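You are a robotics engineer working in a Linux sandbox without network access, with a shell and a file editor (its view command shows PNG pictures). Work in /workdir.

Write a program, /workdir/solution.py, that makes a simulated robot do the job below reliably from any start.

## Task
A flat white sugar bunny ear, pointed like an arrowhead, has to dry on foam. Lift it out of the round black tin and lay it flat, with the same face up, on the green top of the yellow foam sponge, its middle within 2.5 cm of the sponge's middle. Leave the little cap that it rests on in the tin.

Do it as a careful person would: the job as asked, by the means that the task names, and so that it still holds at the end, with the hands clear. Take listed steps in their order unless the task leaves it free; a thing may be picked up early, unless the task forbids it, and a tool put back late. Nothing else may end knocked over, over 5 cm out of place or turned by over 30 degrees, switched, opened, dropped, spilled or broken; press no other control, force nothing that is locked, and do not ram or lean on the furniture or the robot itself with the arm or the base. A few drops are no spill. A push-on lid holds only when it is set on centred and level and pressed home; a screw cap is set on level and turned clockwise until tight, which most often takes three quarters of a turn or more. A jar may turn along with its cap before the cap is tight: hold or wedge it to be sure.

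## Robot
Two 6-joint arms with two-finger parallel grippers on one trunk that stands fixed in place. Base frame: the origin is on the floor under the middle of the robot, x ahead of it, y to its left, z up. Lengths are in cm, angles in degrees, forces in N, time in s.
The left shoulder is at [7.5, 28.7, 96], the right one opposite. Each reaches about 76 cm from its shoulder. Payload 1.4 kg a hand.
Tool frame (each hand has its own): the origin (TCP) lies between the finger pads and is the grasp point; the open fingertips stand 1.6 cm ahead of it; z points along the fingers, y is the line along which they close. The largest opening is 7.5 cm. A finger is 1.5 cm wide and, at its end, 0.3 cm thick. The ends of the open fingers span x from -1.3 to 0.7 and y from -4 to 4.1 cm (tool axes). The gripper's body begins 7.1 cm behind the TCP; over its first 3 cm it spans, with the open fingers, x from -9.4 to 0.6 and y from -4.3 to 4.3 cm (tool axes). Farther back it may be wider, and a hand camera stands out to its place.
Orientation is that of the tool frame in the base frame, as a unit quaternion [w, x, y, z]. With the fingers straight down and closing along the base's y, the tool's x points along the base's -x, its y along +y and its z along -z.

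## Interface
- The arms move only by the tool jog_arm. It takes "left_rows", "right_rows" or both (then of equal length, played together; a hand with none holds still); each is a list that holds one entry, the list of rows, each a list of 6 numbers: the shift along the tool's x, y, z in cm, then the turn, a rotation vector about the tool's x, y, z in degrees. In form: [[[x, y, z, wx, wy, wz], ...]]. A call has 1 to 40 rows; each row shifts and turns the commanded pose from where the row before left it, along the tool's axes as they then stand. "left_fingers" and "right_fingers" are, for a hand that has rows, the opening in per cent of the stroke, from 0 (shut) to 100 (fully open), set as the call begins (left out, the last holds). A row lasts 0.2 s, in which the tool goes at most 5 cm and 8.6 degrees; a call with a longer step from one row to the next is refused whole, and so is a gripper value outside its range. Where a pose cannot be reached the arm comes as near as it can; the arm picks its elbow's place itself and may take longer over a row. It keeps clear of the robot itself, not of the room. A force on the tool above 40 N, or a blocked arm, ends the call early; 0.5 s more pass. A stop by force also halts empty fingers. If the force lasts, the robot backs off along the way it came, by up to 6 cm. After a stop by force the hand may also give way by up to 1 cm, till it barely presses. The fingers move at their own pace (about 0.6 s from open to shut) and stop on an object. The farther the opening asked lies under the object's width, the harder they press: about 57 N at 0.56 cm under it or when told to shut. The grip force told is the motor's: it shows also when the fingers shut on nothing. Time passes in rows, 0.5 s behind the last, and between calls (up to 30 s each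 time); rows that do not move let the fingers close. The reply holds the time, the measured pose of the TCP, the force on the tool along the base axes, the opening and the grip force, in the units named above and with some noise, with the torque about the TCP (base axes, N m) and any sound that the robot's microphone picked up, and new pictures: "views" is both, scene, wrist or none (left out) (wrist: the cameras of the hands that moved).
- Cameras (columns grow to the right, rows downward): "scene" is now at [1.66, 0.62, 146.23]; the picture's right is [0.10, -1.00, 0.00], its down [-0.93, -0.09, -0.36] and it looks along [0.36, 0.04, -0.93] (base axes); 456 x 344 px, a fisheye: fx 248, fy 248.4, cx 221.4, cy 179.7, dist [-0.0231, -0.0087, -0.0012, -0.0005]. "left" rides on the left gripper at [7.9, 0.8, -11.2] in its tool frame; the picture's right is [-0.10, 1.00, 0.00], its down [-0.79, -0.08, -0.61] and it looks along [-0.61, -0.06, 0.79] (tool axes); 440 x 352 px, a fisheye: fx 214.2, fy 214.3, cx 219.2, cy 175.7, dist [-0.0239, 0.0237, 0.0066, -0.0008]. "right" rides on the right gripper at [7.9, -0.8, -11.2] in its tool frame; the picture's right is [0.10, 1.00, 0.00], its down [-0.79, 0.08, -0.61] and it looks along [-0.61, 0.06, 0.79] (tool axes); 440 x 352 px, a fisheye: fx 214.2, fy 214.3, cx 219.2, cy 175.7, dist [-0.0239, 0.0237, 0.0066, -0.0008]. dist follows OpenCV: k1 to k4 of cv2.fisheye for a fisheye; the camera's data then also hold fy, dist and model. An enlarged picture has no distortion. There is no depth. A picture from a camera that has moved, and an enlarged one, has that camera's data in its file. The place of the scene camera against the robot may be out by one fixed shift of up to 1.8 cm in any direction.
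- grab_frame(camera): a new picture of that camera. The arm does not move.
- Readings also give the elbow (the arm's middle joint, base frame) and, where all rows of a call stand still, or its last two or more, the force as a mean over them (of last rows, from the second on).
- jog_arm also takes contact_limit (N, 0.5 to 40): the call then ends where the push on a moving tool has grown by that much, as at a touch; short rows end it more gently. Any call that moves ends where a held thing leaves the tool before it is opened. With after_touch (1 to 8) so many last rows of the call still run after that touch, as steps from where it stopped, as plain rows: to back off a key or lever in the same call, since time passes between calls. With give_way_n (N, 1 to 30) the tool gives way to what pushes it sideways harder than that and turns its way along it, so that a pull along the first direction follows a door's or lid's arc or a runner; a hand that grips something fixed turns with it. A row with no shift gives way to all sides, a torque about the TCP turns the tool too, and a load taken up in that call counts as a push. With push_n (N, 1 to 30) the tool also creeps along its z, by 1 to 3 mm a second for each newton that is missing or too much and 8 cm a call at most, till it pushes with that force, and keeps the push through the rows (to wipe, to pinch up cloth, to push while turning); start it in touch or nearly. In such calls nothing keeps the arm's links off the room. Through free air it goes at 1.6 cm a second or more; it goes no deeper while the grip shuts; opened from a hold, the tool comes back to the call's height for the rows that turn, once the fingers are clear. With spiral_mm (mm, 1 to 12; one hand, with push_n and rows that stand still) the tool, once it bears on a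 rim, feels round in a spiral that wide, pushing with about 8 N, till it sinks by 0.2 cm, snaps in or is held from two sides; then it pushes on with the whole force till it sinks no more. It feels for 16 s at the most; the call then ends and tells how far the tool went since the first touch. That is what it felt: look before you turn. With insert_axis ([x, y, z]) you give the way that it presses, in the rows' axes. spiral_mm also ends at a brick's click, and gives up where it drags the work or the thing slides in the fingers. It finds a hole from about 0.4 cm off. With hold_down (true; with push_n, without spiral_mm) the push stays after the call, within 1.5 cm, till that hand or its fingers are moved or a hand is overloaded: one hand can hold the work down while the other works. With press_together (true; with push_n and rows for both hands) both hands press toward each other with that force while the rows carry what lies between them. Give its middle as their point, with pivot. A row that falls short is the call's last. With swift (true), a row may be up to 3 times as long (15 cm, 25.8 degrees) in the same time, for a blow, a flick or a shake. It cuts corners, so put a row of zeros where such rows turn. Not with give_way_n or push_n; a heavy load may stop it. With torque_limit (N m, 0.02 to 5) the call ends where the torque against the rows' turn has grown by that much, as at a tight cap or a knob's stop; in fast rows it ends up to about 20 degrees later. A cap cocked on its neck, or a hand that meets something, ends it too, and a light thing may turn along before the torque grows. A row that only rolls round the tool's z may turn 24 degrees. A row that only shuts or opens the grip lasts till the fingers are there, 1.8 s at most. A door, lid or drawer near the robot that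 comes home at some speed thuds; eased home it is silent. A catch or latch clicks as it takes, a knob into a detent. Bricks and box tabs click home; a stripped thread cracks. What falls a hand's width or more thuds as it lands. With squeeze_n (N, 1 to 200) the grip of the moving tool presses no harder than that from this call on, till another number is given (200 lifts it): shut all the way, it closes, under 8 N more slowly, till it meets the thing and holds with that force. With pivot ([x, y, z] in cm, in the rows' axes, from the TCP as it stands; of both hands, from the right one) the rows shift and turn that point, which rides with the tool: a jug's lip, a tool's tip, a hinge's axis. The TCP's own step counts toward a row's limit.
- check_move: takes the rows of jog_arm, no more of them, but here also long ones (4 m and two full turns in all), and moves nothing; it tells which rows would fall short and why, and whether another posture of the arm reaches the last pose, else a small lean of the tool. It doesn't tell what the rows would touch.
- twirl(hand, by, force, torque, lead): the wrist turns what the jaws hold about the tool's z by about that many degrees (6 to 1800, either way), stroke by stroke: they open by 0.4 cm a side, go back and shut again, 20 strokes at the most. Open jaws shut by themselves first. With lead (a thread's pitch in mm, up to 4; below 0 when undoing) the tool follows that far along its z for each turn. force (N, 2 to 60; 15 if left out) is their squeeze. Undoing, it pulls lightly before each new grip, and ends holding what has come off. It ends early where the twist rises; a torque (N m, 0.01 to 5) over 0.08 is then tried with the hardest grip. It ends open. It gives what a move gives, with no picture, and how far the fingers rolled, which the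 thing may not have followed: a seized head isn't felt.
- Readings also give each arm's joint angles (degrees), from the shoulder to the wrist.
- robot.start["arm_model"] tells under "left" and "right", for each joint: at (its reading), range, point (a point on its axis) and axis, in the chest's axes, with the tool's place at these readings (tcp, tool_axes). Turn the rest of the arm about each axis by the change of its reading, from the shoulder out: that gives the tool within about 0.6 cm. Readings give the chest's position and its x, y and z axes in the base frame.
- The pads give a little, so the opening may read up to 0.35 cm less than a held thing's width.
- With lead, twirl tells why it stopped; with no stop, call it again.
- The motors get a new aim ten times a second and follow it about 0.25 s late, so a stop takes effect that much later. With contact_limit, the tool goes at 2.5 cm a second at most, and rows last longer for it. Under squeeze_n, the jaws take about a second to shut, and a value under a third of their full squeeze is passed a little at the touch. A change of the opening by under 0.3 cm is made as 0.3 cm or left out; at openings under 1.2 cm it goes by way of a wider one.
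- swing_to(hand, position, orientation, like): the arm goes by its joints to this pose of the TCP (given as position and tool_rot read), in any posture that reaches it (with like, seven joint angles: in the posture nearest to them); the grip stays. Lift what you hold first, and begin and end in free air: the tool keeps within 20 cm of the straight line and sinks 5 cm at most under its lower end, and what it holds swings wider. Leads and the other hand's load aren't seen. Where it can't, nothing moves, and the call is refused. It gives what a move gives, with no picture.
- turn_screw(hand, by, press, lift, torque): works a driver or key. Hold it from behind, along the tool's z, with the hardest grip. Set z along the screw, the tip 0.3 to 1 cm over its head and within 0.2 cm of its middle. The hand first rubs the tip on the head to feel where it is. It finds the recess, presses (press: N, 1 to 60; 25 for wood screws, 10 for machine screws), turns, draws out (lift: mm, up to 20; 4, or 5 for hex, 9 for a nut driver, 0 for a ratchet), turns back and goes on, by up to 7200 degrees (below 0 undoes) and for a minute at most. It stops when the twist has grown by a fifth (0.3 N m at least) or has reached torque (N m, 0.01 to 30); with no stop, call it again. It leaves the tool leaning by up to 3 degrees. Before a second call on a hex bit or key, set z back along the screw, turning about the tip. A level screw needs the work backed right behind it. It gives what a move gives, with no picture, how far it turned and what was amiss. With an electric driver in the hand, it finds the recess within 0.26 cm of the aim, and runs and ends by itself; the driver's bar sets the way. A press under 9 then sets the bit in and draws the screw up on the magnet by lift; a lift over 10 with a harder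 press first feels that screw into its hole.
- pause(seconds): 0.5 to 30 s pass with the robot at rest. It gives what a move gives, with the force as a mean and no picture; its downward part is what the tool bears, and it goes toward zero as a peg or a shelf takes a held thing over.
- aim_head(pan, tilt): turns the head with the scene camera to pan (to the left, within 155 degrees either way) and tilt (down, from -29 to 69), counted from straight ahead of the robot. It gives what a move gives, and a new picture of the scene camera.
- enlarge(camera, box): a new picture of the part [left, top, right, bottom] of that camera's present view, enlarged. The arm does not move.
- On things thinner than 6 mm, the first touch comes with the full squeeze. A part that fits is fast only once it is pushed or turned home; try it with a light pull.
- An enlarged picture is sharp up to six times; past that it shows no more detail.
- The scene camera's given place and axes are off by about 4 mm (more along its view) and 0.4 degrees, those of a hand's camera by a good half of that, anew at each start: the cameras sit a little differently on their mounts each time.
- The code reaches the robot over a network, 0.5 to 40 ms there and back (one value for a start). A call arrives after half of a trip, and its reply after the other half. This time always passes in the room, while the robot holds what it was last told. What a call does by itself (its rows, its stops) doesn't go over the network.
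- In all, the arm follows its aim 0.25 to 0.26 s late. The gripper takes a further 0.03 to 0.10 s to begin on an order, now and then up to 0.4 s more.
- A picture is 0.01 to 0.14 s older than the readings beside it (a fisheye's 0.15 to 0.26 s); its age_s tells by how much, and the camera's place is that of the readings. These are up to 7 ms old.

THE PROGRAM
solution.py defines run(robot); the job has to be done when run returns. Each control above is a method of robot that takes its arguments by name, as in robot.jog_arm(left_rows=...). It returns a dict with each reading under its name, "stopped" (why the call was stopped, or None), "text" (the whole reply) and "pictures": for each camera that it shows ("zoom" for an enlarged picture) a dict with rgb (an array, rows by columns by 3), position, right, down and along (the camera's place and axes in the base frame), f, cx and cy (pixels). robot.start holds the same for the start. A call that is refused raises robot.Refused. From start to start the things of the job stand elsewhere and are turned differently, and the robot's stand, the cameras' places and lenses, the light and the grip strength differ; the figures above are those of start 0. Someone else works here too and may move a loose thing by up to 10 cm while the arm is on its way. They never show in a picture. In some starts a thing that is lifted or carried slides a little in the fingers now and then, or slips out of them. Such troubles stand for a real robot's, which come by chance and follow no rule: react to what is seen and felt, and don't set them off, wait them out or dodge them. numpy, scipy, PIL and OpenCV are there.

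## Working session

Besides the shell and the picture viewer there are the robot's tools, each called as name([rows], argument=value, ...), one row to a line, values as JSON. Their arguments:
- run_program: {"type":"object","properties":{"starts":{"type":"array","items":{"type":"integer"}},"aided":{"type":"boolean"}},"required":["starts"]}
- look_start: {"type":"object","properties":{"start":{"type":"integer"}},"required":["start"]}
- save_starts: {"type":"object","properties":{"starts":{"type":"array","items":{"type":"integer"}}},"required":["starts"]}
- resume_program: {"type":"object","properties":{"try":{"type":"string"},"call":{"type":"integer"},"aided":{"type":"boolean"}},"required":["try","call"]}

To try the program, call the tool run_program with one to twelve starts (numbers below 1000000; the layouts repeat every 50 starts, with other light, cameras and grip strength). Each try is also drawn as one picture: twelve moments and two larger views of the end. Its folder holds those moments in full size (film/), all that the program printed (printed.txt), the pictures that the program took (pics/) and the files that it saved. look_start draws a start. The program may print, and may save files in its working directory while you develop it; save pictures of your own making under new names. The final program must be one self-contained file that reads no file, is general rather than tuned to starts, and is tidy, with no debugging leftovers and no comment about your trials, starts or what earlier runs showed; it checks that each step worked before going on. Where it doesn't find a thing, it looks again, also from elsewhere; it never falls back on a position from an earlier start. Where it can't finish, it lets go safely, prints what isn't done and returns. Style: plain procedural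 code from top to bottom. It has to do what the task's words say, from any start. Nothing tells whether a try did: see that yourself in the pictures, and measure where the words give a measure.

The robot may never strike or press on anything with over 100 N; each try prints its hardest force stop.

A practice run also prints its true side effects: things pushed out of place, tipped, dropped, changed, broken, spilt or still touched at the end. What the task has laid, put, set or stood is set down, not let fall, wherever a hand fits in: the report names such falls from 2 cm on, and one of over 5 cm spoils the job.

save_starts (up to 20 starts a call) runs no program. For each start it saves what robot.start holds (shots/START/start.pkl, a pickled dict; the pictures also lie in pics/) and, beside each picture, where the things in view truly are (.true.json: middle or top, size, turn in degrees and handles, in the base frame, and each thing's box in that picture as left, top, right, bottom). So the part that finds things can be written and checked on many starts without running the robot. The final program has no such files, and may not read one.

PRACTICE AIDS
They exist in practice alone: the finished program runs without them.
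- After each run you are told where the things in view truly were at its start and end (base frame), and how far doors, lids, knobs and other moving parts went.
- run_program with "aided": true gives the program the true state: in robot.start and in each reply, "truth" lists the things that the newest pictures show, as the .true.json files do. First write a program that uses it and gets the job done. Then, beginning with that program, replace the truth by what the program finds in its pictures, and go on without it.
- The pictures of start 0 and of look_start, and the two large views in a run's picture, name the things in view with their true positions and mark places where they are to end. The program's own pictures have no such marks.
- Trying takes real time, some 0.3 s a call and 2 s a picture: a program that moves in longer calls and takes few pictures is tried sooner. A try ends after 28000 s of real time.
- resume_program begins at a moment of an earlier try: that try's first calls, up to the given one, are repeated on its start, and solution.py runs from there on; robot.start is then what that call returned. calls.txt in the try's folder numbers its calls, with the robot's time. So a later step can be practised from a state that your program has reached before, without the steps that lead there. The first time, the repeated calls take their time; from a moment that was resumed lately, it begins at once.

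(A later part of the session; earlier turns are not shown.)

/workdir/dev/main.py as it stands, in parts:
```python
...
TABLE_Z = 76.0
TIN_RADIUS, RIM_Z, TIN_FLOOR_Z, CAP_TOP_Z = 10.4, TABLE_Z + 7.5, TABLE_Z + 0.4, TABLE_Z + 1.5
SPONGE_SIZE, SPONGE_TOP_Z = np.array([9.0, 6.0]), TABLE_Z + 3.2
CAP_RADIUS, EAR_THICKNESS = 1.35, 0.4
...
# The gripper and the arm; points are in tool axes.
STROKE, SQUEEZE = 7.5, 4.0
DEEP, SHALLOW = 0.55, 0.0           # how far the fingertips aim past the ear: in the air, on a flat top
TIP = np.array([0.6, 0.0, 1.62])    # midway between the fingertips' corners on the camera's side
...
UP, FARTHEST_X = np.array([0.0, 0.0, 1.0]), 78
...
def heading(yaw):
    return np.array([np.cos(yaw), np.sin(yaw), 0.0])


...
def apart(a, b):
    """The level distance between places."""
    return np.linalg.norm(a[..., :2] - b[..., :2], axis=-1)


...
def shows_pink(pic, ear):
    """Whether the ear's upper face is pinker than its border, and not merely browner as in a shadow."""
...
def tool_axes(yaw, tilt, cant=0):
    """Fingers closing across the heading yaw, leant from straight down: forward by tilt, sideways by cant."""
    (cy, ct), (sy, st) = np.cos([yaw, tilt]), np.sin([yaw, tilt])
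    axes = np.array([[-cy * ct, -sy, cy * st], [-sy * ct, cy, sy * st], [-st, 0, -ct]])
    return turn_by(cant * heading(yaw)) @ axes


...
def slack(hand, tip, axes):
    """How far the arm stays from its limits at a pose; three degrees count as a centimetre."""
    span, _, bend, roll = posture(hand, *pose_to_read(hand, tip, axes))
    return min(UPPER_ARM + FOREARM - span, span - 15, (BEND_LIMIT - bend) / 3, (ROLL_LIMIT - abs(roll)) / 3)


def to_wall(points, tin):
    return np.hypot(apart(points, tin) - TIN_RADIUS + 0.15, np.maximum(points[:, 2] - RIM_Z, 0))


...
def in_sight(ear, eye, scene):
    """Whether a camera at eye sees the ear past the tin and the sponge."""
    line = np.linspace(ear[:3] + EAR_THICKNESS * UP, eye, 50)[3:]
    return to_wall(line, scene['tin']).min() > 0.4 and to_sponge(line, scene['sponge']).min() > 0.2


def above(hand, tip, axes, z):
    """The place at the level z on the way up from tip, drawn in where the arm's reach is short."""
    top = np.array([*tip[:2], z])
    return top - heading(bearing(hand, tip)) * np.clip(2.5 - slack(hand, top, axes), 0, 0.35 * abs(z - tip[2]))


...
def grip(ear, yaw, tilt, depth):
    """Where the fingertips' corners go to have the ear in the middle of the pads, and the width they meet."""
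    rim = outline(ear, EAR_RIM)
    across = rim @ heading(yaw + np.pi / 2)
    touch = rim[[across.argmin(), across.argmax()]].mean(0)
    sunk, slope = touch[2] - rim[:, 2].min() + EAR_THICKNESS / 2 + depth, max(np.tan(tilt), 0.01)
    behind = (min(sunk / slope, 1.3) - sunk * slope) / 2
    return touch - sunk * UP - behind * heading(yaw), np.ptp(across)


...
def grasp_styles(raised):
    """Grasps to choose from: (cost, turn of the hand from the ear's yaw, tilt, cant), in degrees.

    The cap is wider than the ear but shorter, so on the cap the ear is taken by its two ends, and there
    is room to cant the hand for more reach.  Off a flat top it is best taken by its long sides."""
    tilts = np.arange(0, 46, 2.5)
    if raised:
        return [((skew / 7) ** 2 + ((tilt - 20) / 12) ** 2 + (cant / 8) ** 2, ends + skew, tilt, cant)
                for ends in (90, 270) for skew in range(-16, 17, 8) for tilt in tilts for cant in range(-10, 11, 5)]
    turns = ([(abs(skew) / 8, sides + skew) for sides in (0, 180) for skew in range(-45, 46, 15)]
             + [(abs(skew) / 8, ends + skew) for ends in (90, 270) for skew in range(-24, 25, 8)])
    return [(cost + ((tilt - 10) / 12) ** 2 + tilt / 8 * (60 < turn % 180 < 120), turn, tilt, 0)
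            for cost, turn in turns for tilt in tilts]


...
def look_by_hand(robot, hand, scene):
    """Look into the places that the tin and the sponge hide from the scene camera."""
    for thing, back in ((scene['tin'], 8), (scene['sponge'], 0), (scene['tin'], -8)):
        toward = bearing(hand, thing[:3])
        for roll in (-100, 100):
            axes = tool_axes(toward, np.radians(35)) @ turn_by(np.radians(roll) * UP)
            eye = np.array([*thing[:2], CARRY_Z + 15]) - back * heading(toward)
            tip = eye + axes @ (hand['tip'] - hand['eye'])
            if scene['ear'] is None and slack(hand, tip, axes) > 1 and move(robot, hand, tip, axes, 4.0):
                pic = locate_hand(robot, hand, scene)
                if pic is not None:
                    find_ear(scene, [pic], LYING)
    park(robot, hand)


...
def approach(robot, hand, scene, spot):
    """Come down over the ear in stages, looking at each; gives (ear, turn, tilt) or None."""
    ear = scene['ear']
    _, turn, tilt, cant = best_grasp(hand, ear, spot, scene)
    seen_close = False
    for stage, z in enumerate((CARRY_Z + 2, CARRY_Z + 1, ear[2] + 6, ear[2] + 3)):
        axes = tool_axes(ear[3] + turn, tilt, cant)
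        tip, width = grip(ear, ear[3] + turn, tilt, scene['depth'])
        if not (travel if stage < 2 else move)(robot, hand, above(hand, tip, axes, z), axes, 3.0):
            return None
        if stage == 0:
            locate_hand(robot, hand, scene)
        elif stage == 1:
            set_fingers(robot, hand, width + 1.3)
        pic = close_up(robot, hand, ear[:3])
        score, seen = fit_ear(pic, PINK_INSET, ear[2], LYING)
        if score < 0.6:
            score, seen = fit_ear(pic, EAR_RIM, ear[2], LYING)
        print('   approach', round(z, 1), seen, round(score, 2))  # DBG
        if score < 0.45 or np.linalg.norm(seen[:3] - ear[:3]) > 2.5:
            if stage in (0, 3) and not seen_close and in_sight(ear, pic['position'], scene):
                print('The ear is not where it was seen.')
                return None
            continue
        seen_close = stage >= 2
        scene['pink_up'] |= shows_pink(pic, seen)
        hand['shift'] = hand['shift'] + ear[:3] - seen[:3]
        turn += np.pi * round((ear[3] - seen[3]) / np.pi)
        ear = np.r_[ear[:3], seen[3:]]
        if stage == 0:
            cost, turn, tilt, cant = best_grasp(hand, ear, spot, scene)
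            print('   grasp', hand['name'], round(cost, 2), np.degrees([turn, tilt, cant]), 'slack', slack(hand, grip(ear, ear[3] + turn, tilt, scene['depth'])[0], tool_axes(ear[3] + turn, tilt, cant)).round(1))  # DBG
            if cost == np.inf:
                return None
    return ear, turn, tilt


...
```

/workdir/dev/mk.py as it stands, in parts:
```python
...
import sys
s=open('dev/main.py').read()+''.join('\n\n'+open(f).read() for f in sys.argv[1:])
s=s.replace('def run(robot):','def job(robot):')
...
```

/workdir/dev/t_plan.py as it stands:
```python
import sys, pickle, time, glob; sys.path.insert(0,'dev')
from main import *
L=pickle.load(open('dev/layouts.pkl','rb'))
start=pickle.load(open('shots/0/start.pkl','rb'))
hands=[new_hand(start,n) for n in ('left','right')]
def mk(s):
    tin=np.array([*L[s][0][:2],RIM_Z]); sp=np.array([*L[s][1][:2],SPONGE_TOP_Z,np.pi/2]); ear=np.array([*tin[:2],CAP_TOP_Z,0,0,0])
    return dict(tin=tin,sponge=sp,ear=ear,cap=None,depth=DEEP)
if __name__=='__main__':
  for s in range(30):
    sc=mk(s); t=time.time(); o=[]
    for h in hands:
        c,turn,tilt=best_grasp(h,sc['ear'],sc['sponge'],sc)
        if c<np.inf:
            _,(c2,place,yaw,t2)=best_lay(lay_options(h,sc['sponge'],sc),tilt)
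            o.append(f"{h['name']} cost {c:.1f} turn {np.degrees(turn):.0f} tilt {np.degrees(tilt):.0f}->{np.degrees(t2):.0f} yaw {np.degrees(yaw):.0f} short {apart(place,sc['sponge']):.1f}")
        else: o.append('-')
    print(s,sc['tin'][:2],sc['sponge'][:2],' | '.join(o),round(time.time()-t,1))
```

View /workdir/dev/v.png

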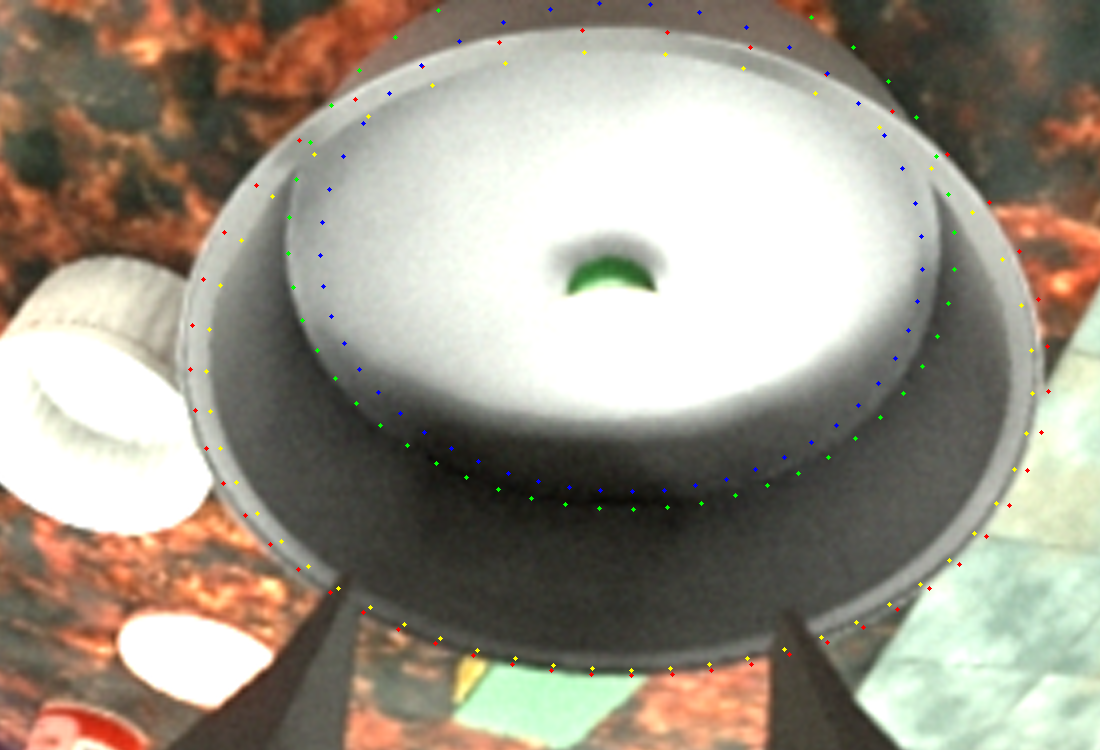

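```bash
cd /workdir && cp dev/main.py dev/main_v5.py && python - <<'E'
s=open('dev/main.py').read()
def rep(a,b,n=1):
    global s
    assert s.count(a)==n,(a,s.count(a))
    s=s.replace(a,b)
rep('''    return np.hypot(apart(points, tin) - TIN_RADIUS + 0.15, np.maximum(points[:, 2] - RIM_Z, 0))
''','''    beside = np.abs(apart(points, tin) - TIN_RADIUS + TIN_WALL / 2) - TIN_WALL / 2
    return np.hypot(np.maximum(beside, 0), np.maximum(points[:, 2] - RIM_Z, 0))
''')
rep("TIN_RADIUS, RIM_Z, TIN_FLOOR_Z, CAP_TOP_Z = 10.4, TABLE_Z + 7.5, TABLE_Z + 0.4, TABLE_Z + 1.5\n",
    "RIM_Z, TIN_FLOOR_Z, CAP_TOP_Z = TABLE_Z + 7.5, TABLE_Z + 0.4, TABLE_Z + 1.5\nTIN_RADIUS, TIN_WALL = 10.4, 0.6\n")
rep("STROKE, SQUEEZE = 7.5, 4.0","STROKE, FINGER_WIDTH, SQUEEZE = 7.5, 1.5, 4.0")
rep("to_wall(line, scene['tin']).min() > 0.4","to_wall(line, scene['tin']).min() > 0.25")
rep('''depth, max(np.tan(tilt), 0.01)
    behind = (min(sunk / slope, 1.3) - sunk * slope) / 2
    return touch - sunk * UP - behind * heading(yaw), np.ptp(across)
''','''depth, max(abs(np.tan(tilt)), 0.01)
    behind = (min(sunk / slope, 1.3) - sunk * slope) / 2 * heading(yaw)
    if tilt < 0:    # leant backward, the far corners are the lowest
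        behind = -behind - FINGER_WIDTH * tool_axes(yaw, tilt)[:, 0]
    return touch - sunk * UP - behind, np.ptp(across)
''')
rep('''    tilts = np.arange(0, 46, 2.5)
    if raised:
        return [((skew / 7) ** 2 + ((tilt - 20) / 12) ** 2 + (cant / 8) ** 2, ends + skew, tilt, cant)
                for ends in (90, 270) for skew in range(-16, 17, 8) for tilt in tilts for cant in range(-10, 11, 5)]
''','''    if raised:
        return [((skew / 7) ** 2 + ((tilt - 20) / 12) ** 2 + (cant / 8) ** 2, ends + skew, tilt, cant)
                for ends in (90, 270) for skew in range(-16, 17, 8)
                for tilt in np.arange(0, 46, 2.5) for cant in range(-10, 11, 5)]
''')
rep("[(abs(skew) / 8, ends + skew) for ends","[(3 + abs(skew) / 8, ends + skew) for ends")
rep('''+ tilt / 8 * (60 < turn % 180 < 120), turn, tilt, 0)
            for cost, turn in turns for tilt in tilts]''','''+ abs(tilt) / 8 * (60 < turn % 180 < 120), turn, tilt, 0)
            for cost, turn in turns for tilt in np.arange(-20, 46, 2.5)]''')
rep("for roll in (-100, 100):","for roll in (-87, 87):")
rep('''        if not (travel if stage < 2 else move)(robot, hand, above(hand, tip, axes, z), axes, 3.0):
            return None
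''','''        goal = above(hand, tip, axes, z)
        if stage == 0:
            views = [goal + ahead * heading(ear[3] + turn) for ahead in (0, 3, 6, 9, 12)]
            goal = next((view for view in views if slack(hand, view, axes) > 0.5
                         and in_sight(ear - [*heading(ear[3] + turn), 0, 0, 0], view + axes @ (hand['eye'] - TIP), scene)), goal)
        if not (travel if stage < 2 else move)(robot, hand, goal, axes, 3.0):
            return None
''')
rep('''        if score < 0.45 or np.linalg.norm(seen[:3] - ear[:3]) > 2.5:
            if stage in (0, 3) and not seen_close and in_sight(ear, pic['position'], scene):
                print('The ear is not where it was seen.')
                return None
            continue
        seen_close = stage >= 2
        scene['pink_up'] |= shows_pink(pic, seen)
''','''        if score < 0.45 or np.linalg.norm(seen[:3] - ear[:3]) > 2.5:
            if stage in (0, 3) and not seen_close and in_sight(ear, pic['position'], scene):
                print('The ear is not where it was seen.')
                return None
            continue
        seen_close = stage >= 2
        scene['pink_up'] |= shows_pink(pic, seen)
        if score < 0.62:
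            continue
''')
open('dev/main.py','w').write(s)
E
cat dev/t_cover.py; grep -h "approach" runs/02[2-5]*/log.txt runs/03[3-5]*/log.txt | awk '{print $NF}' | sort -n | uniq -c | awk '$2<0.9' | tr '\n' ' '
```

```text
import sys; sys.path.insert(0,'dev')
from t_plan import *
rng=np.random.default_rng(0)
for s in map(int,sys.argv[1:]):
    sc=mk(s); sc['cap']=np.r_[sc['tin'][:2],CAP_TOP_Z]; sc['depth']=SHALLOW
    print('layout',s,sc['tin'],sc['sponge'])
    for x in np.arange(sc['tin'][0]+20,sc['tin'][0]-14,-2):
        row=''
        for y in np.arange(sc['sponge'][1]+14,sc['tin'][1]-14,-1.5):
            p=np.array([x,y,TABLE_Z]); d=apart(p,sc['tin'])
            if abs(d-TIN_RADIUS)<1.2: row+='#'; continue
            if d<2.4: row+='c'; continue
            if d<TIN_RADIUS: p[2]=TIN_FLOOR_Z
            t=to_sponge(p[None],sc['sponge'])[0]
            if t==0: p[2]=SPONGE_TOP_Z
            elif t<1.05: row+='s'; continue
            ear=np.r_[p,rng.uniform(0,6.28),0,0]
            ok=[len(grasp_options(h,ear,sc))>0 for h in hands]
            row+='.LRB'[ok[0]+2*ok[1]]
        print('%5.1f'%x,row,flush=True)
      1 -0.3737656891750163      32 0       1 0.32       1 0.46       1 0.51       2 0.61       1 0.74       1 0.79       1 0.82       2 0.85       1 0.86       1 0.89 
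```

```bash
cd /workdir && ls && wc -l dev/main.py && sed -n 1,420p dev/main.py
```

```text
dev
pics
runs
shots
solution.py
start0
1007 dev/main.py
"""Lift the sugar bunny ear off its cap in the tin and lay it on the sponge.

Lengths are in cm.  Places are given in the frame of the scene camera's map of
the table top; each hand finds its true pose in that map with its own camera.
The ear's pose is the middle of its underside (x, y, z), then its yaw, nose-up
pitch and roll in radians.
"""
import cv2
import numpy as np
from scipy.ndimage import map_coordinates
from scipy.optimize import least_squares
from scipy.spatial.transform import Rotation
np.set_printoptions(suppress=True, precision=2, linewidth=200)  # DBG

# The things of the job.
TABLE_Z = 76.0
RIM_Z, TIN_FLOOR_Z, CAP_TOP_Z = TABLE_Z + 7.5, TABLE_Z + 0.4, TABLE_Z + 1.5
TIN_RADIUS, TIN_WALL = 10.4, 0.6
SPONGE_SIZE, SPONGE_TOP_Z = np.array([9.0, 6.0]), TABLE_Z + 3.2
CAP_RADIUS, EAR_THICKNESS = 1.35, 0.4
EAR_TAPER = 0.295
EAR_RIM = (1.735, 1.045, 0.17)      # outlines: half length, half width, height above the underside
PINK_INSET = (1.23, 0.737, 0.4)

# How far each part of the ear's pose may stray from the guess, per pixel of misfit.
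FAR_OFF = np.array([9, 9, 0.01, 3, 0.01, 0.01])
LYING = np.array([9, 9, 30, 3, 0.008, 0.008])
HELD = np.array([9, 9, 30, 3, 0.1, 0.1])

# The gripper and the arm; points are in tool axes.
STROKE, FINGER_WIDTH, SQUEEZE = 7.5, 1.5, 4.0
DEEP, SHALLOW = 0.55, 0.0           # how far the fingertips aim past the ear: in the air, on a flat top
TIP = np.array([0.6, 0.0, 1.62])    # midway between the fingertips' corners on the camera's side
TIP_SPAN = 8.36                     # over the open fingers' backs, 0.8 cm behind their ends
HAND_BALLS = np.array(                # the hand as balls (x, y, z, radius), the camera first
    [(8.6, 0, -12.2, 2.1), (5.0, 0, -12.5, 1.2), (2.0, 0, -12.5, 1.2), (-4.4, 0, -12, 3.3)]
    + [(x, side * y, z, radius) for side in (-1, 1) for x, y, z, radius in (
        (-0.2, 2.2, 0.2, 0.7), (-1.0, 2.4, -2.3, 1.4), (-3.3, 2.6, -3.3, 1.2), (-1.3, 3.2, -5.8, 2.1),
        (-4.8, 3.2, -5.8, 2.1), (-8.3, 3.2, -6.6, 2.1), (-0.9, 2.8, -8.6, 1.6))])
WRIST, WRIST_LINK, UPPER_ARM, FOREARM = np.array([-4.4, 0, -16.67]), 7.37, 26.4, 25.2
BEND_LIMIT, ROLL_LIMIT = 102, 118

UP, FARTHEST_X = np.array([0.0, 0.0, 1.0]), 78
CARRY_Z, TAKER_TILT = RIM_Z + 3.5, np.radians(25)
MAP_CORNER, MAP_SHAPE, MAP_STEP = np.array([14.0, -56.0]), (600, 930), 0.12


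# ---------------------------------------------------------------- cameras

def camera_axes(pic):
    return np.array([pic['right'], pic['down'], pic['along']])


def stretch(pic, angle):
    return 1 + sum(k * angle ** (2 * i + 2) for i, k in enumerate(pic['dist']))


def project(pic, points):
    """Pixel columns and rows of points in space."""
    x, y, z = np.moveaxis((np.asarray(points) - pic['position']) @ camera_axes(pic).T, -1, 0)
    if 'dist' in pic:
        radius = np.maximum(np.hypot(x, y), 1e-9)
        angle = np.minimum(np.arctan2(radius, z), 1.5)
        scale = angle * stretch(pic, angle) / radius
    else:
        scale = 1 / np.maximum(z, 1e-3)
    return np.stack([pic['cx'] + pic['f'] * x * scale,
                     pic['cy'] + pic.get('fy', pic['f']) * y * scale], -1)


def on_level(pic, pixels, z):
    """Where the rays of pixels meet the level z."""
    flat = (np.asarray(pixels, float) - [pic['cx'], pic['cy']]) / [pic['f'], pic.get('fy', pic['f'])]
    if 'dist' in pic:
        radius = np.maximum(np.linalg.norm(flat, axis=-1, keepdims=True), 1e-9)
        flat *= np.tan(np.minimum(radius / stretch(pic, radius), 1.5)) / radius
    rays = np.concatenate([flat, np.ones_like(flat[..., :1])], -1) @ camera_axes(pic)
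    return pic['position'] + rays * (z - pic['position'][2]) / np.minimum(rays[..., 2:], -1e-3)


def sample(pic, points):
    """The picture's colours at a grid of points in space; black outside the picture."""
    pixels = np.clip(project(pic, points), -9, 9999).astype(np.float32)
    return cv2.remap(pic['rgb'], pixels[..., 0], pixels[..., 1], cv2.INTER_CUBIC)


def map_points(cells, z):
    xy = MAP_CORNER + MAP_STEP * np.asarray(cells, float)
    return np.concatenate([xy, np.full_like(xy[..., :1], z)], -1)


def map_grid(z):
    return map_points(np.stack(np.meshgrid(*map(np.arange, MAP_SHAPE)), -1), z)


def top_view(pics, z):
    """The pictures laid together on the level z, as seen from straight above."""
    points = map_grid(z)
    view, best = np.zeros(points.shape, np.uint8), np.zeros(points.shape[:2])
    for pic in pics:
        pixels = project(pic, points)
        inside = np.minimum(pixels, np.array(pic['rgb'].shape[1::-1]) - 1 - pixels).min(-1) - 1
        view[inside > best] = sample(pic, points)[inside > best]
        best = np.maximum(best, inside)
    return view


def enlarge_at(robot, camera, lens, point, half):
    """An enlarged picture about a point; lens is the camera's whole view as it now stands."""
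    size = np.array(lens['rgb'].shape[1::-1])
    middle = np.clip(np.round(project(lens, point)), half, size - half)
    box = [int(v) for v in (*(middle - half), *(middle + half))]
    return robot.enlarge(camera=camera, box=box)['pictures']['zoom']


# ---------------------------------------------------------------- finding the ear

def heading(yaw):
    return np.array([np.cos(yaw), np.sin(yaw), 0.0])


def turn_by(vector):
    return cv2.Rodrigues(np.array(vector, float))[0]


def apart(a, b):
    """The level distance between places."""
    return np.linalg.norm(a[..., :2] - b[..., :2], axis=-1)


def outline(pose, shape):
    """Points round the ear's rim or its pink inset."""
    length, width, height = shape
    t = np.linspace(0, 2 * np.pi, 72, endpoint=False)
    points = np.c_[length * np.cos(t), width * np.sin(t) * (1 - EAR_TAPER * np.cos(t)), 0 * t + height]
    return pose[:3] + Rotation.from_euler('ZYX', pose[3:] * [1, -1, 1]).apply(points)


def egg_guesses(pic, mask, shape, level):
    """Poses on a level that lay the shape over blobs of about its size, each with the blob's size."""
    mask = cv2.morphologyEx(mask.astype(np.uint8), cv2.MORPH_OPEN, np.ones((2, 2)))
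    for contour in cv2.findContours(mask, cv2.RETR_LIST, cv2.CHAIN_APPROX_NONE)[0]:
        if len(contour) < 16:
            continue
        edge = on_level(pic, contour[:, 0], level + shape[2])
        origin = edge.mean(0)
        ring = (edge - origin)[:, :2].astype(np.float32)
        area = cv2.contourArea(ring)
        size = np.sqrt(area / (np.pi * shape[0] * shape[1]))
        if not 0.62 < size < 1.55 or area < 0.85 * cv2.contourArea(cv2.convexHull(ring)):
            continue
        centre, _, angle = cv2.fitEllipse(ring)
        for yaw in np.radians(angle + np.array([90, 270])):
            middle = origin + [*centre, 0] + shape[0] * EAR_TAPER / 4 * heading(yaw)
            yield np.array([*middle[:2], level, yaw, 0, 0]), size


def pinkness(pic):
    rgb = cv2.GaussianBlur(pic['rgb'].astype(np.float32), (0, 0), 0.7)
    return (rgb[..., 0] - rgb[..., 1:].mean(-1)) / (rgb[..., 0] + 5)


def whiteness(pic):
    return np.log(cv2.GaussianBlur(pic['rgb'][..., 2].astype(np.float32), (0, 0), 0.7) + 15)


def read_off(image, pixels):
    return map_coordinates(image, [pixels[..., 1], pixels[..., 0]], order=1, mode='nearest', output=float)


def inset_edges(pic, pink, lines):
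    """Where each line across the inset's outline turns from pink to white, and whether it does."""
    profile = read_off(pink, lines)
    inner = profile[:, :8].mean(1)
    outer = np.minimum(np.median(profile[:, -12:], 1), profile[:, -12:].min(1) + 0.03)
    step = np.argmax(profile < ((inner + outer) / 2)[:, None], 1) - 0.5
    green = read_off(pic['rgb'][..., 1], lines)
    return step, (inner - outer > 0.05) & (outer < 0.27) & (green[:, 24:32].mean(1) > green[:, 9:17].mean(1))


def rim_edges(pic, white, lines):
    """Where each line across the ear's rim darkens most sharply, and whether that is an edge."""
    profile = read_off(white, lines)
    fall = profile[:, :-8] - profile[:, 8:]
    return fall.argmax(1) + 4, fall.max(1) > 0.3


def fit_outline(pic, image, shape, pose, leeway):
    """Fit the rim or the inset, each part of pose held by its leeway; gives a 0..1 score and the pose."""
    first = pose
    for _ in range(6):
        pixels = project(pic, outline(pose, shape))
        along = np.roll(pixels, -1, 0) - np.roll(pixels, 1, 0)
        normals = along[:, ::-1] * [1, -1] / np.maximum(np.linalg.norm(along, axis=1), 1e-6)[:, None]
        normals *= np.sign(np.sum(normals * (pixels - pixels.mean(0))))
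        stride = normals * max(0.0043 * np.sqrt(cv2.contourArea(pixels.astype(np.float32))), 0.35 * (shape is EAR_RIM))
        lines = pixels[:, None] + np.arange(-20, 21)[:, None] * stride[:, None]
        steps, found = (rim_edges if shape is EAR_RIM else inset_edges)(pic, image, lines)
        edges = pixels + (steps[:, None] - 20) * stride
        if found.sum() < 20:
            return 0, pose

        def misses(trial):
            gaps = np.sum((project(pic, outline(trial, shape)) - edges) * normals, 1)
            return np.r_[gaps[found], (trial - first) / leeway]
        pose = least_squares(misses, pose, loss='soft_l1', f_scale=0.7, xtol=1e-5).x
    cm_per_pixel = np.linalg.norm(pose[:3] - pic['position']) / pic['f']
    near = max(0.7, (0.04 if shape is EAR_RIM else 0.025) / cm_per_pixel)
    return np.sum(np.abs(misses(pose)[:-6]) < near) / len(found), pose


def fit_ear(pic, shape, level, leeway):
    """The best fit of the ear's white rim or of its pink inset near a level: (score, pose)."""
    if shape is EAR_RIM:
        image = whiteness(pic)
        masks = (image > np.log(least) for least in (120, 90, 160, 65, 200, 235, 50))
    else:
        image, lit = pinkness(pic), pic['rgb'][..., 1:].min(-1) > 20
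        masks = ((image > least) & lit for least in (0.2, 0.15, 0.25, 0.11, 0.3, 0.08))
    best_score, best = 0, None
    for mask in masks:
        for pose, size in egg_guesses(pic, mask, shape, level):
            if leeway is not FAR_OFF:
                pose[:3] = pic['position'] + (pose[:3] - pic['position']) / size
            score, pose = fit_outline(pic, image, shape, pose, leeway)
            if score > best_score and pose[0] < FARTHEST_X and abs(pose[2] - level) < 4:
                best_score, best = score, pose
        if best_score > 0.85:
            break
    return best_score, best


def shows_pink(pic, ear):
    """Whether the ear's upper face is pinker than its border, and not merely browner as in a shadow."""
    red, green, blue = np.moveaxis(cv2.GaussianBlur(pic['rgb'].astype(np.float32), (0, 0), 0.7), -1, 0)
    magenta, inset = (red + blue - 2 * green) / (red + 5), outline(ear, PINK_INSET)
    middle = inset.mean(0)
    inner, border = (read_off(magenta, project(pic, middle + (inset - middle) * k)) for k in (0.7, 1.2))
    print('      pink', (np.percentile(inner, 75) - np.median(border)).round(2))  # DBG
    return np.percentile(inner, 75) - np.median(border) > 0.045


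# ---------------------------------------------------------------- finding the rest

def greenness(pics, z):
    view = cv2.GaussianBlur(top_view(pics, z), (0, 0), 1.5).astype(np.float32)
    return (view[..., 1] - np.maximum(view[..., 0], view[..., 2])) / (view[..., 1] + 10)


def find_sponge(pics):
    """The middle of the sponge's green top and the yaw of its long side, or None."""
    green = greenness(pics, SPONGE_TOP_Z)
    best, best_miss = None, 2.5
    for least in (0.12, 0.18, 0.24):
        mask = cv2.morphologyEx((green > least).astype(np.uint8), cv2.MORPH_OPEN, np.ones((5, 5)))
        for contour in cv2.findContours(mask, cv2.RETR_EXTERNAL, cv2.CHAIN_APPROX_SIMPLE)[0]:
            centre, sides, angle = cv2.minAreaRect(contour)
            miss = np.abs(np.sort(sides)[::-1] * MAP_STEP - SPONGE_SIZE).sum()
            if miss < best_miss and cv2.contourArea(cv2.convexHull(contour)) > 0.8 * np.prod(sides):
                yaw = np.radians(angle + 90 * (sides[0] < sides[1]))
                best, best_miss = np.r_[map_points(centre, SPONGE_TOP_Z), yaw], miss
    return best


def find_tin(pics):
    """The middle of the tin's rim, or None: a circle of edges round a plain inside."""
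    shade = np.log(cv2.GaussianBlur(top_view(pics, RIM_Z)[..., 0].astype(np.float32), (0, 0), 1.0) + 10)
    dx, dy = cv2.Sobel(shade, -1, 1, 0) / 8, cv2.Sobel(shade, -1, 0, 1) / 8
    strength = dx ** 2 + dy ** 2 + 0.01 ** 2
    x, y = np.meshgrid(*[np.arange(-92, 93) * MAP_STEP] * 2)
    ring = np.abs(np.hypot(x, y) - TIN_RADIUS + 0.15) < 0.25
    disc = np.hypot(x, y) < TIN_RADIUS - 1
    angle = 2 * np.arctan2(y, x)
    edged = (cv2.filter2D((dx ** 2 - dy ** 2) / strength, -1, ring * np.cos(angle) / ring.sum())
             + cv2.filter2D(2 * dx * dy / strength, -1, ring * np.sin(angle) / ring.sum()))
    plain = cv2.filter2D((strength < 0.02 ** 2).astype(np.float32), -1, disc / disc.sum())
    _, score, _, cell = cv2.minMaxLoc(edged * plain)
    print('      tin score', round(score, 2), np.sort((edged * plain)[apart(map_grid(0), map_points(cell, 0)) > 5])[-1].round(2))  # DBG
    return map_points(cell, RIM_Z) if score > 0.3 else None


def find_cap(pics, tin):
    """The middle of the green cap's top in the tin, or None."""
    level = CAP_TOP_Z - 0.3
    green = (greenness(pics, level) > 0.12) & (apart(map_grid(level), tin) < TIN_RADIUS - 0.3)
    patch = cv2.dilate(green.astype(np.uint8), np.ones((19, 19)))
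    count, labels = cv2.connectedComponents(patch)
    if count < 2:
        return None
    cells = np.argwhere(green & (labels == np.bincount(labels[green]).argmax()))[:, ::-1]
    centre, radius = cv2.minEnclosingCircle(cells.astype(np.float32))
    print('      cap area', round(len(cells) * MAP_STEP ** 2, 1), 'r', round(radius * MAP_STEP, 2), map_points(centre, CAP_TOP_Z))  # DBG
    return map_points(centre, CAP_TOP_Z) if len(cells) * MAP_STEP ** 2 > 3 else None


def bare_spots(view):
    """Places where the table is bare for some way round: reddish grain and nothing green or pale."""
    red, green, blue = np.moveaxis(cv2.GaussianBlur(view.astype(np.float32), (0, 0), 3), -1, 0)
    grain = red > 1.35 * green + 3
    if not grain.any():
        return []
    other = (green > 1.15 * red + 3) | (blue > 2.2 * np.median(blue[grain]))
    reach = cv2.getStructuringElement(cv2.MORPH_ELLIPSE, (75, 75))
    bare = cv2.erode((cv2.morphologyEx(grain.astype(np.uint8), cv2.MORPH_CLOSE, reach) > 0) * ~other * np.uint8(1), reach)
    return map_grid(TABLE_Z)[::16, ::16][bare[::16, ::16] > 0]


def grain_marks(view):
    points, marks = cv2.SIFT_create(contrastThreshold=0.01).detectAndCompute(view[..., 0].copy(), None)
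    return np.array([point.pt for point in points]), marks


# ---------------------------------------------------------------- knowing where a hand is

def tool_axes(yaw, tilt, cant=0):
    """Fingers closing across the heading yaw, leant from straight down: forward by tilt, sideways by cant."""
    (cy, ct), (sy, st) = np.cos([yaw, tilt]), np.sin([yaw, tilt])
    axes = np.array([[-cy * ct, -sy, cy * st], [-sy * ct, cy, sy * st], [-st, 0, -ct]])
    return turn_by(cant * heading(yaw)) @ axes


def read_pose(reply, name):
    w, x, y, z = reply[name + '_tool_rot']
    return np.array(reply[name + '_position'], float), Rotation.from_quat([x, y, z, w]).as_matrix()


def new_hand(start, name):
    """What is known of a hand; 'shift' and 'twist' at its wrist lead from its read pose to its true one."""
    position, axes = read_pose(start, name)
    lens = start['pictures'][name]
    pivot, shoulder = np.array(start['arm_model'][name]['point'][:2]) + start['chest position']
    return {'name': name, 'side': 1 if name == 'left' else -1,
            'pivot': np.array([*pivot[:2], shoulder[2]]), 'shoulder_out': apart(pivot, shoulder),
            'read': (position, axes), 'aim': (position, axes), 'width': STROKE,
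            'shift': np.zeros(3), 'twist': np.zeros(3), 'tip': TIP, 'tip_seen': False, 'frame': np.eye(3), 'lens': lens,
            'eye': axes.T @ (lens['position'] - position), 'eye_axes': camera_axes(lens) @ axes}


def bearing(hand, point):
    return np.arctan2(*(point - hand['pivot'])[1::-1])


def wrist_roll(hand, wrist, axes):
    across = heading(bearing(hand, wrist) + np.pi / 2) @ axes
    return np.arctan2(across[0], across[1])


def twist_at(hand, wrist, axes):
    """The twist as a turn in tool axes; it arises before the last joint, so it does not roll with the tool."""
    return turn_by(hand['twist'] @ turn_by([0, 0, wrist_roll(hand, wrist, axes)]))


def true_pose(hand):
    """The place of the fingertips and the tool's axes, in the frame that the hand works in."""
    position, axes = hand['read']
    wrist = position + axes @ WRIST + hand['shift']
    axes = axes @ twist_at(hand, wrist, axes)
    return (wrist + axes @ (hand['tip'] - WRIST)) @ hand['frame'], hand['frame'].T @ axes


def pose_to_read(hand, tip, axes):
    tip, axes = hand['frame'] @ tip, hand['frame'] @ axes
    wrist = tip + axes @ (WRIST - hand['tip'])
    rough = axes @ twist_at(hand, wrist, axes).T
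    axes = axes @ twist_at(hand, wrist, rough).T
    return wrist - hand['shift'] - axes @ WRIST, axes


def placed(hand, pic):
    """A hand camera's picture with the camera's true place and axes."""
    tip, axes = true_pose(hand)
    right, down, along = hand['eye_axes'] @ axes.T
    return dict(pic, position=tip + axes @ (hand['eye'] - hand['tip']), right=right, down=down, along=along)


def take_in(hand, pic):
    """Update the hand's read pose from its picture, whose data are finer than the readings."""
    axes = Rotation.from_matrix(camera_axes(pic).T @ hand['eye_axes']).as_matrix()
    hand['read'] = pic['position'] - axes @ hand['eye'], axes
    return placed(hand, pic)


def close_up(robot, hand, point, half=36):
    return take_in(hand, enlarge_at(robot, hand['name'], placed(hand, hand['lens']), point, half))


def locate_hand(robot, hand, scene):
    """Match the table's grain to the map to learn the hand's true pose; gives the picture or None."""
    pic = robot.grab_frame(camera=hand['name'])['pictures'][hand['name']]
    seen = take_in(hand, pic)
    cells, marks = grain_marks(top_view([seen], TABLE_Z))
    if len(cells) < 30:
        return None
    map_cells, map_marks = scene['grain']
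    pairs = [(a.queryIdx, a.trainIdx) for a, b in cv2.BFMatcher().knnMatch(marks, map_marks, k=2)
             if a.distance < 0.8 * b.distance]
    if len(pairs) < 30:
        print('      NOT located', len(pairs))  # DBG
        return None
    here, there = cells[[a for a, _ in pairs]], map_cells[[b for _, b in pairs]]
    agree = cv2.findHomography(here, there, cv2.RANSAC, 3)[1].ravel() > 0
    if agree.sum() < 30:
        print('      NOT located', len(pairs), agree.sum())  # DBG
        return None
    pixels, points = project(seen, map_points(here[agree], TABLE_Z)), map_points(there[agree], TABLE_Z)

    known = np.r_[hand['shift'], hand['twist']]
    leeway = np.repeat([0.5, 0.025], 3) * (0.7 if known.any() else 5)

    def misses(x):
        gaps = project(placed(dict(hand, shift=x[:3], twist=x[3:]), pic), points) - pixels
        return np.r_[gaps.ravel(), (x - known) / leeway]
    fit = least_squares(misses, known, loss='soft_l1', f_scale=0.5)
    if np.linalg.norm(fit.x[:3]) > 5 or np.linalg.norm(fit.x[3:]) > np.radians(14):
        print('      NOT located', fit.x)  # DBG
        return None
    hand.update(shift=fit.x[:3], twist=fit.x[3:])
    print('      located', hand['name'], agree.sum(), fit.x[:3], np.degrees(fit.x[3:]), 'tip', true_pose(hand)[0])  # DBG
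    return placed(hand, pic)
```

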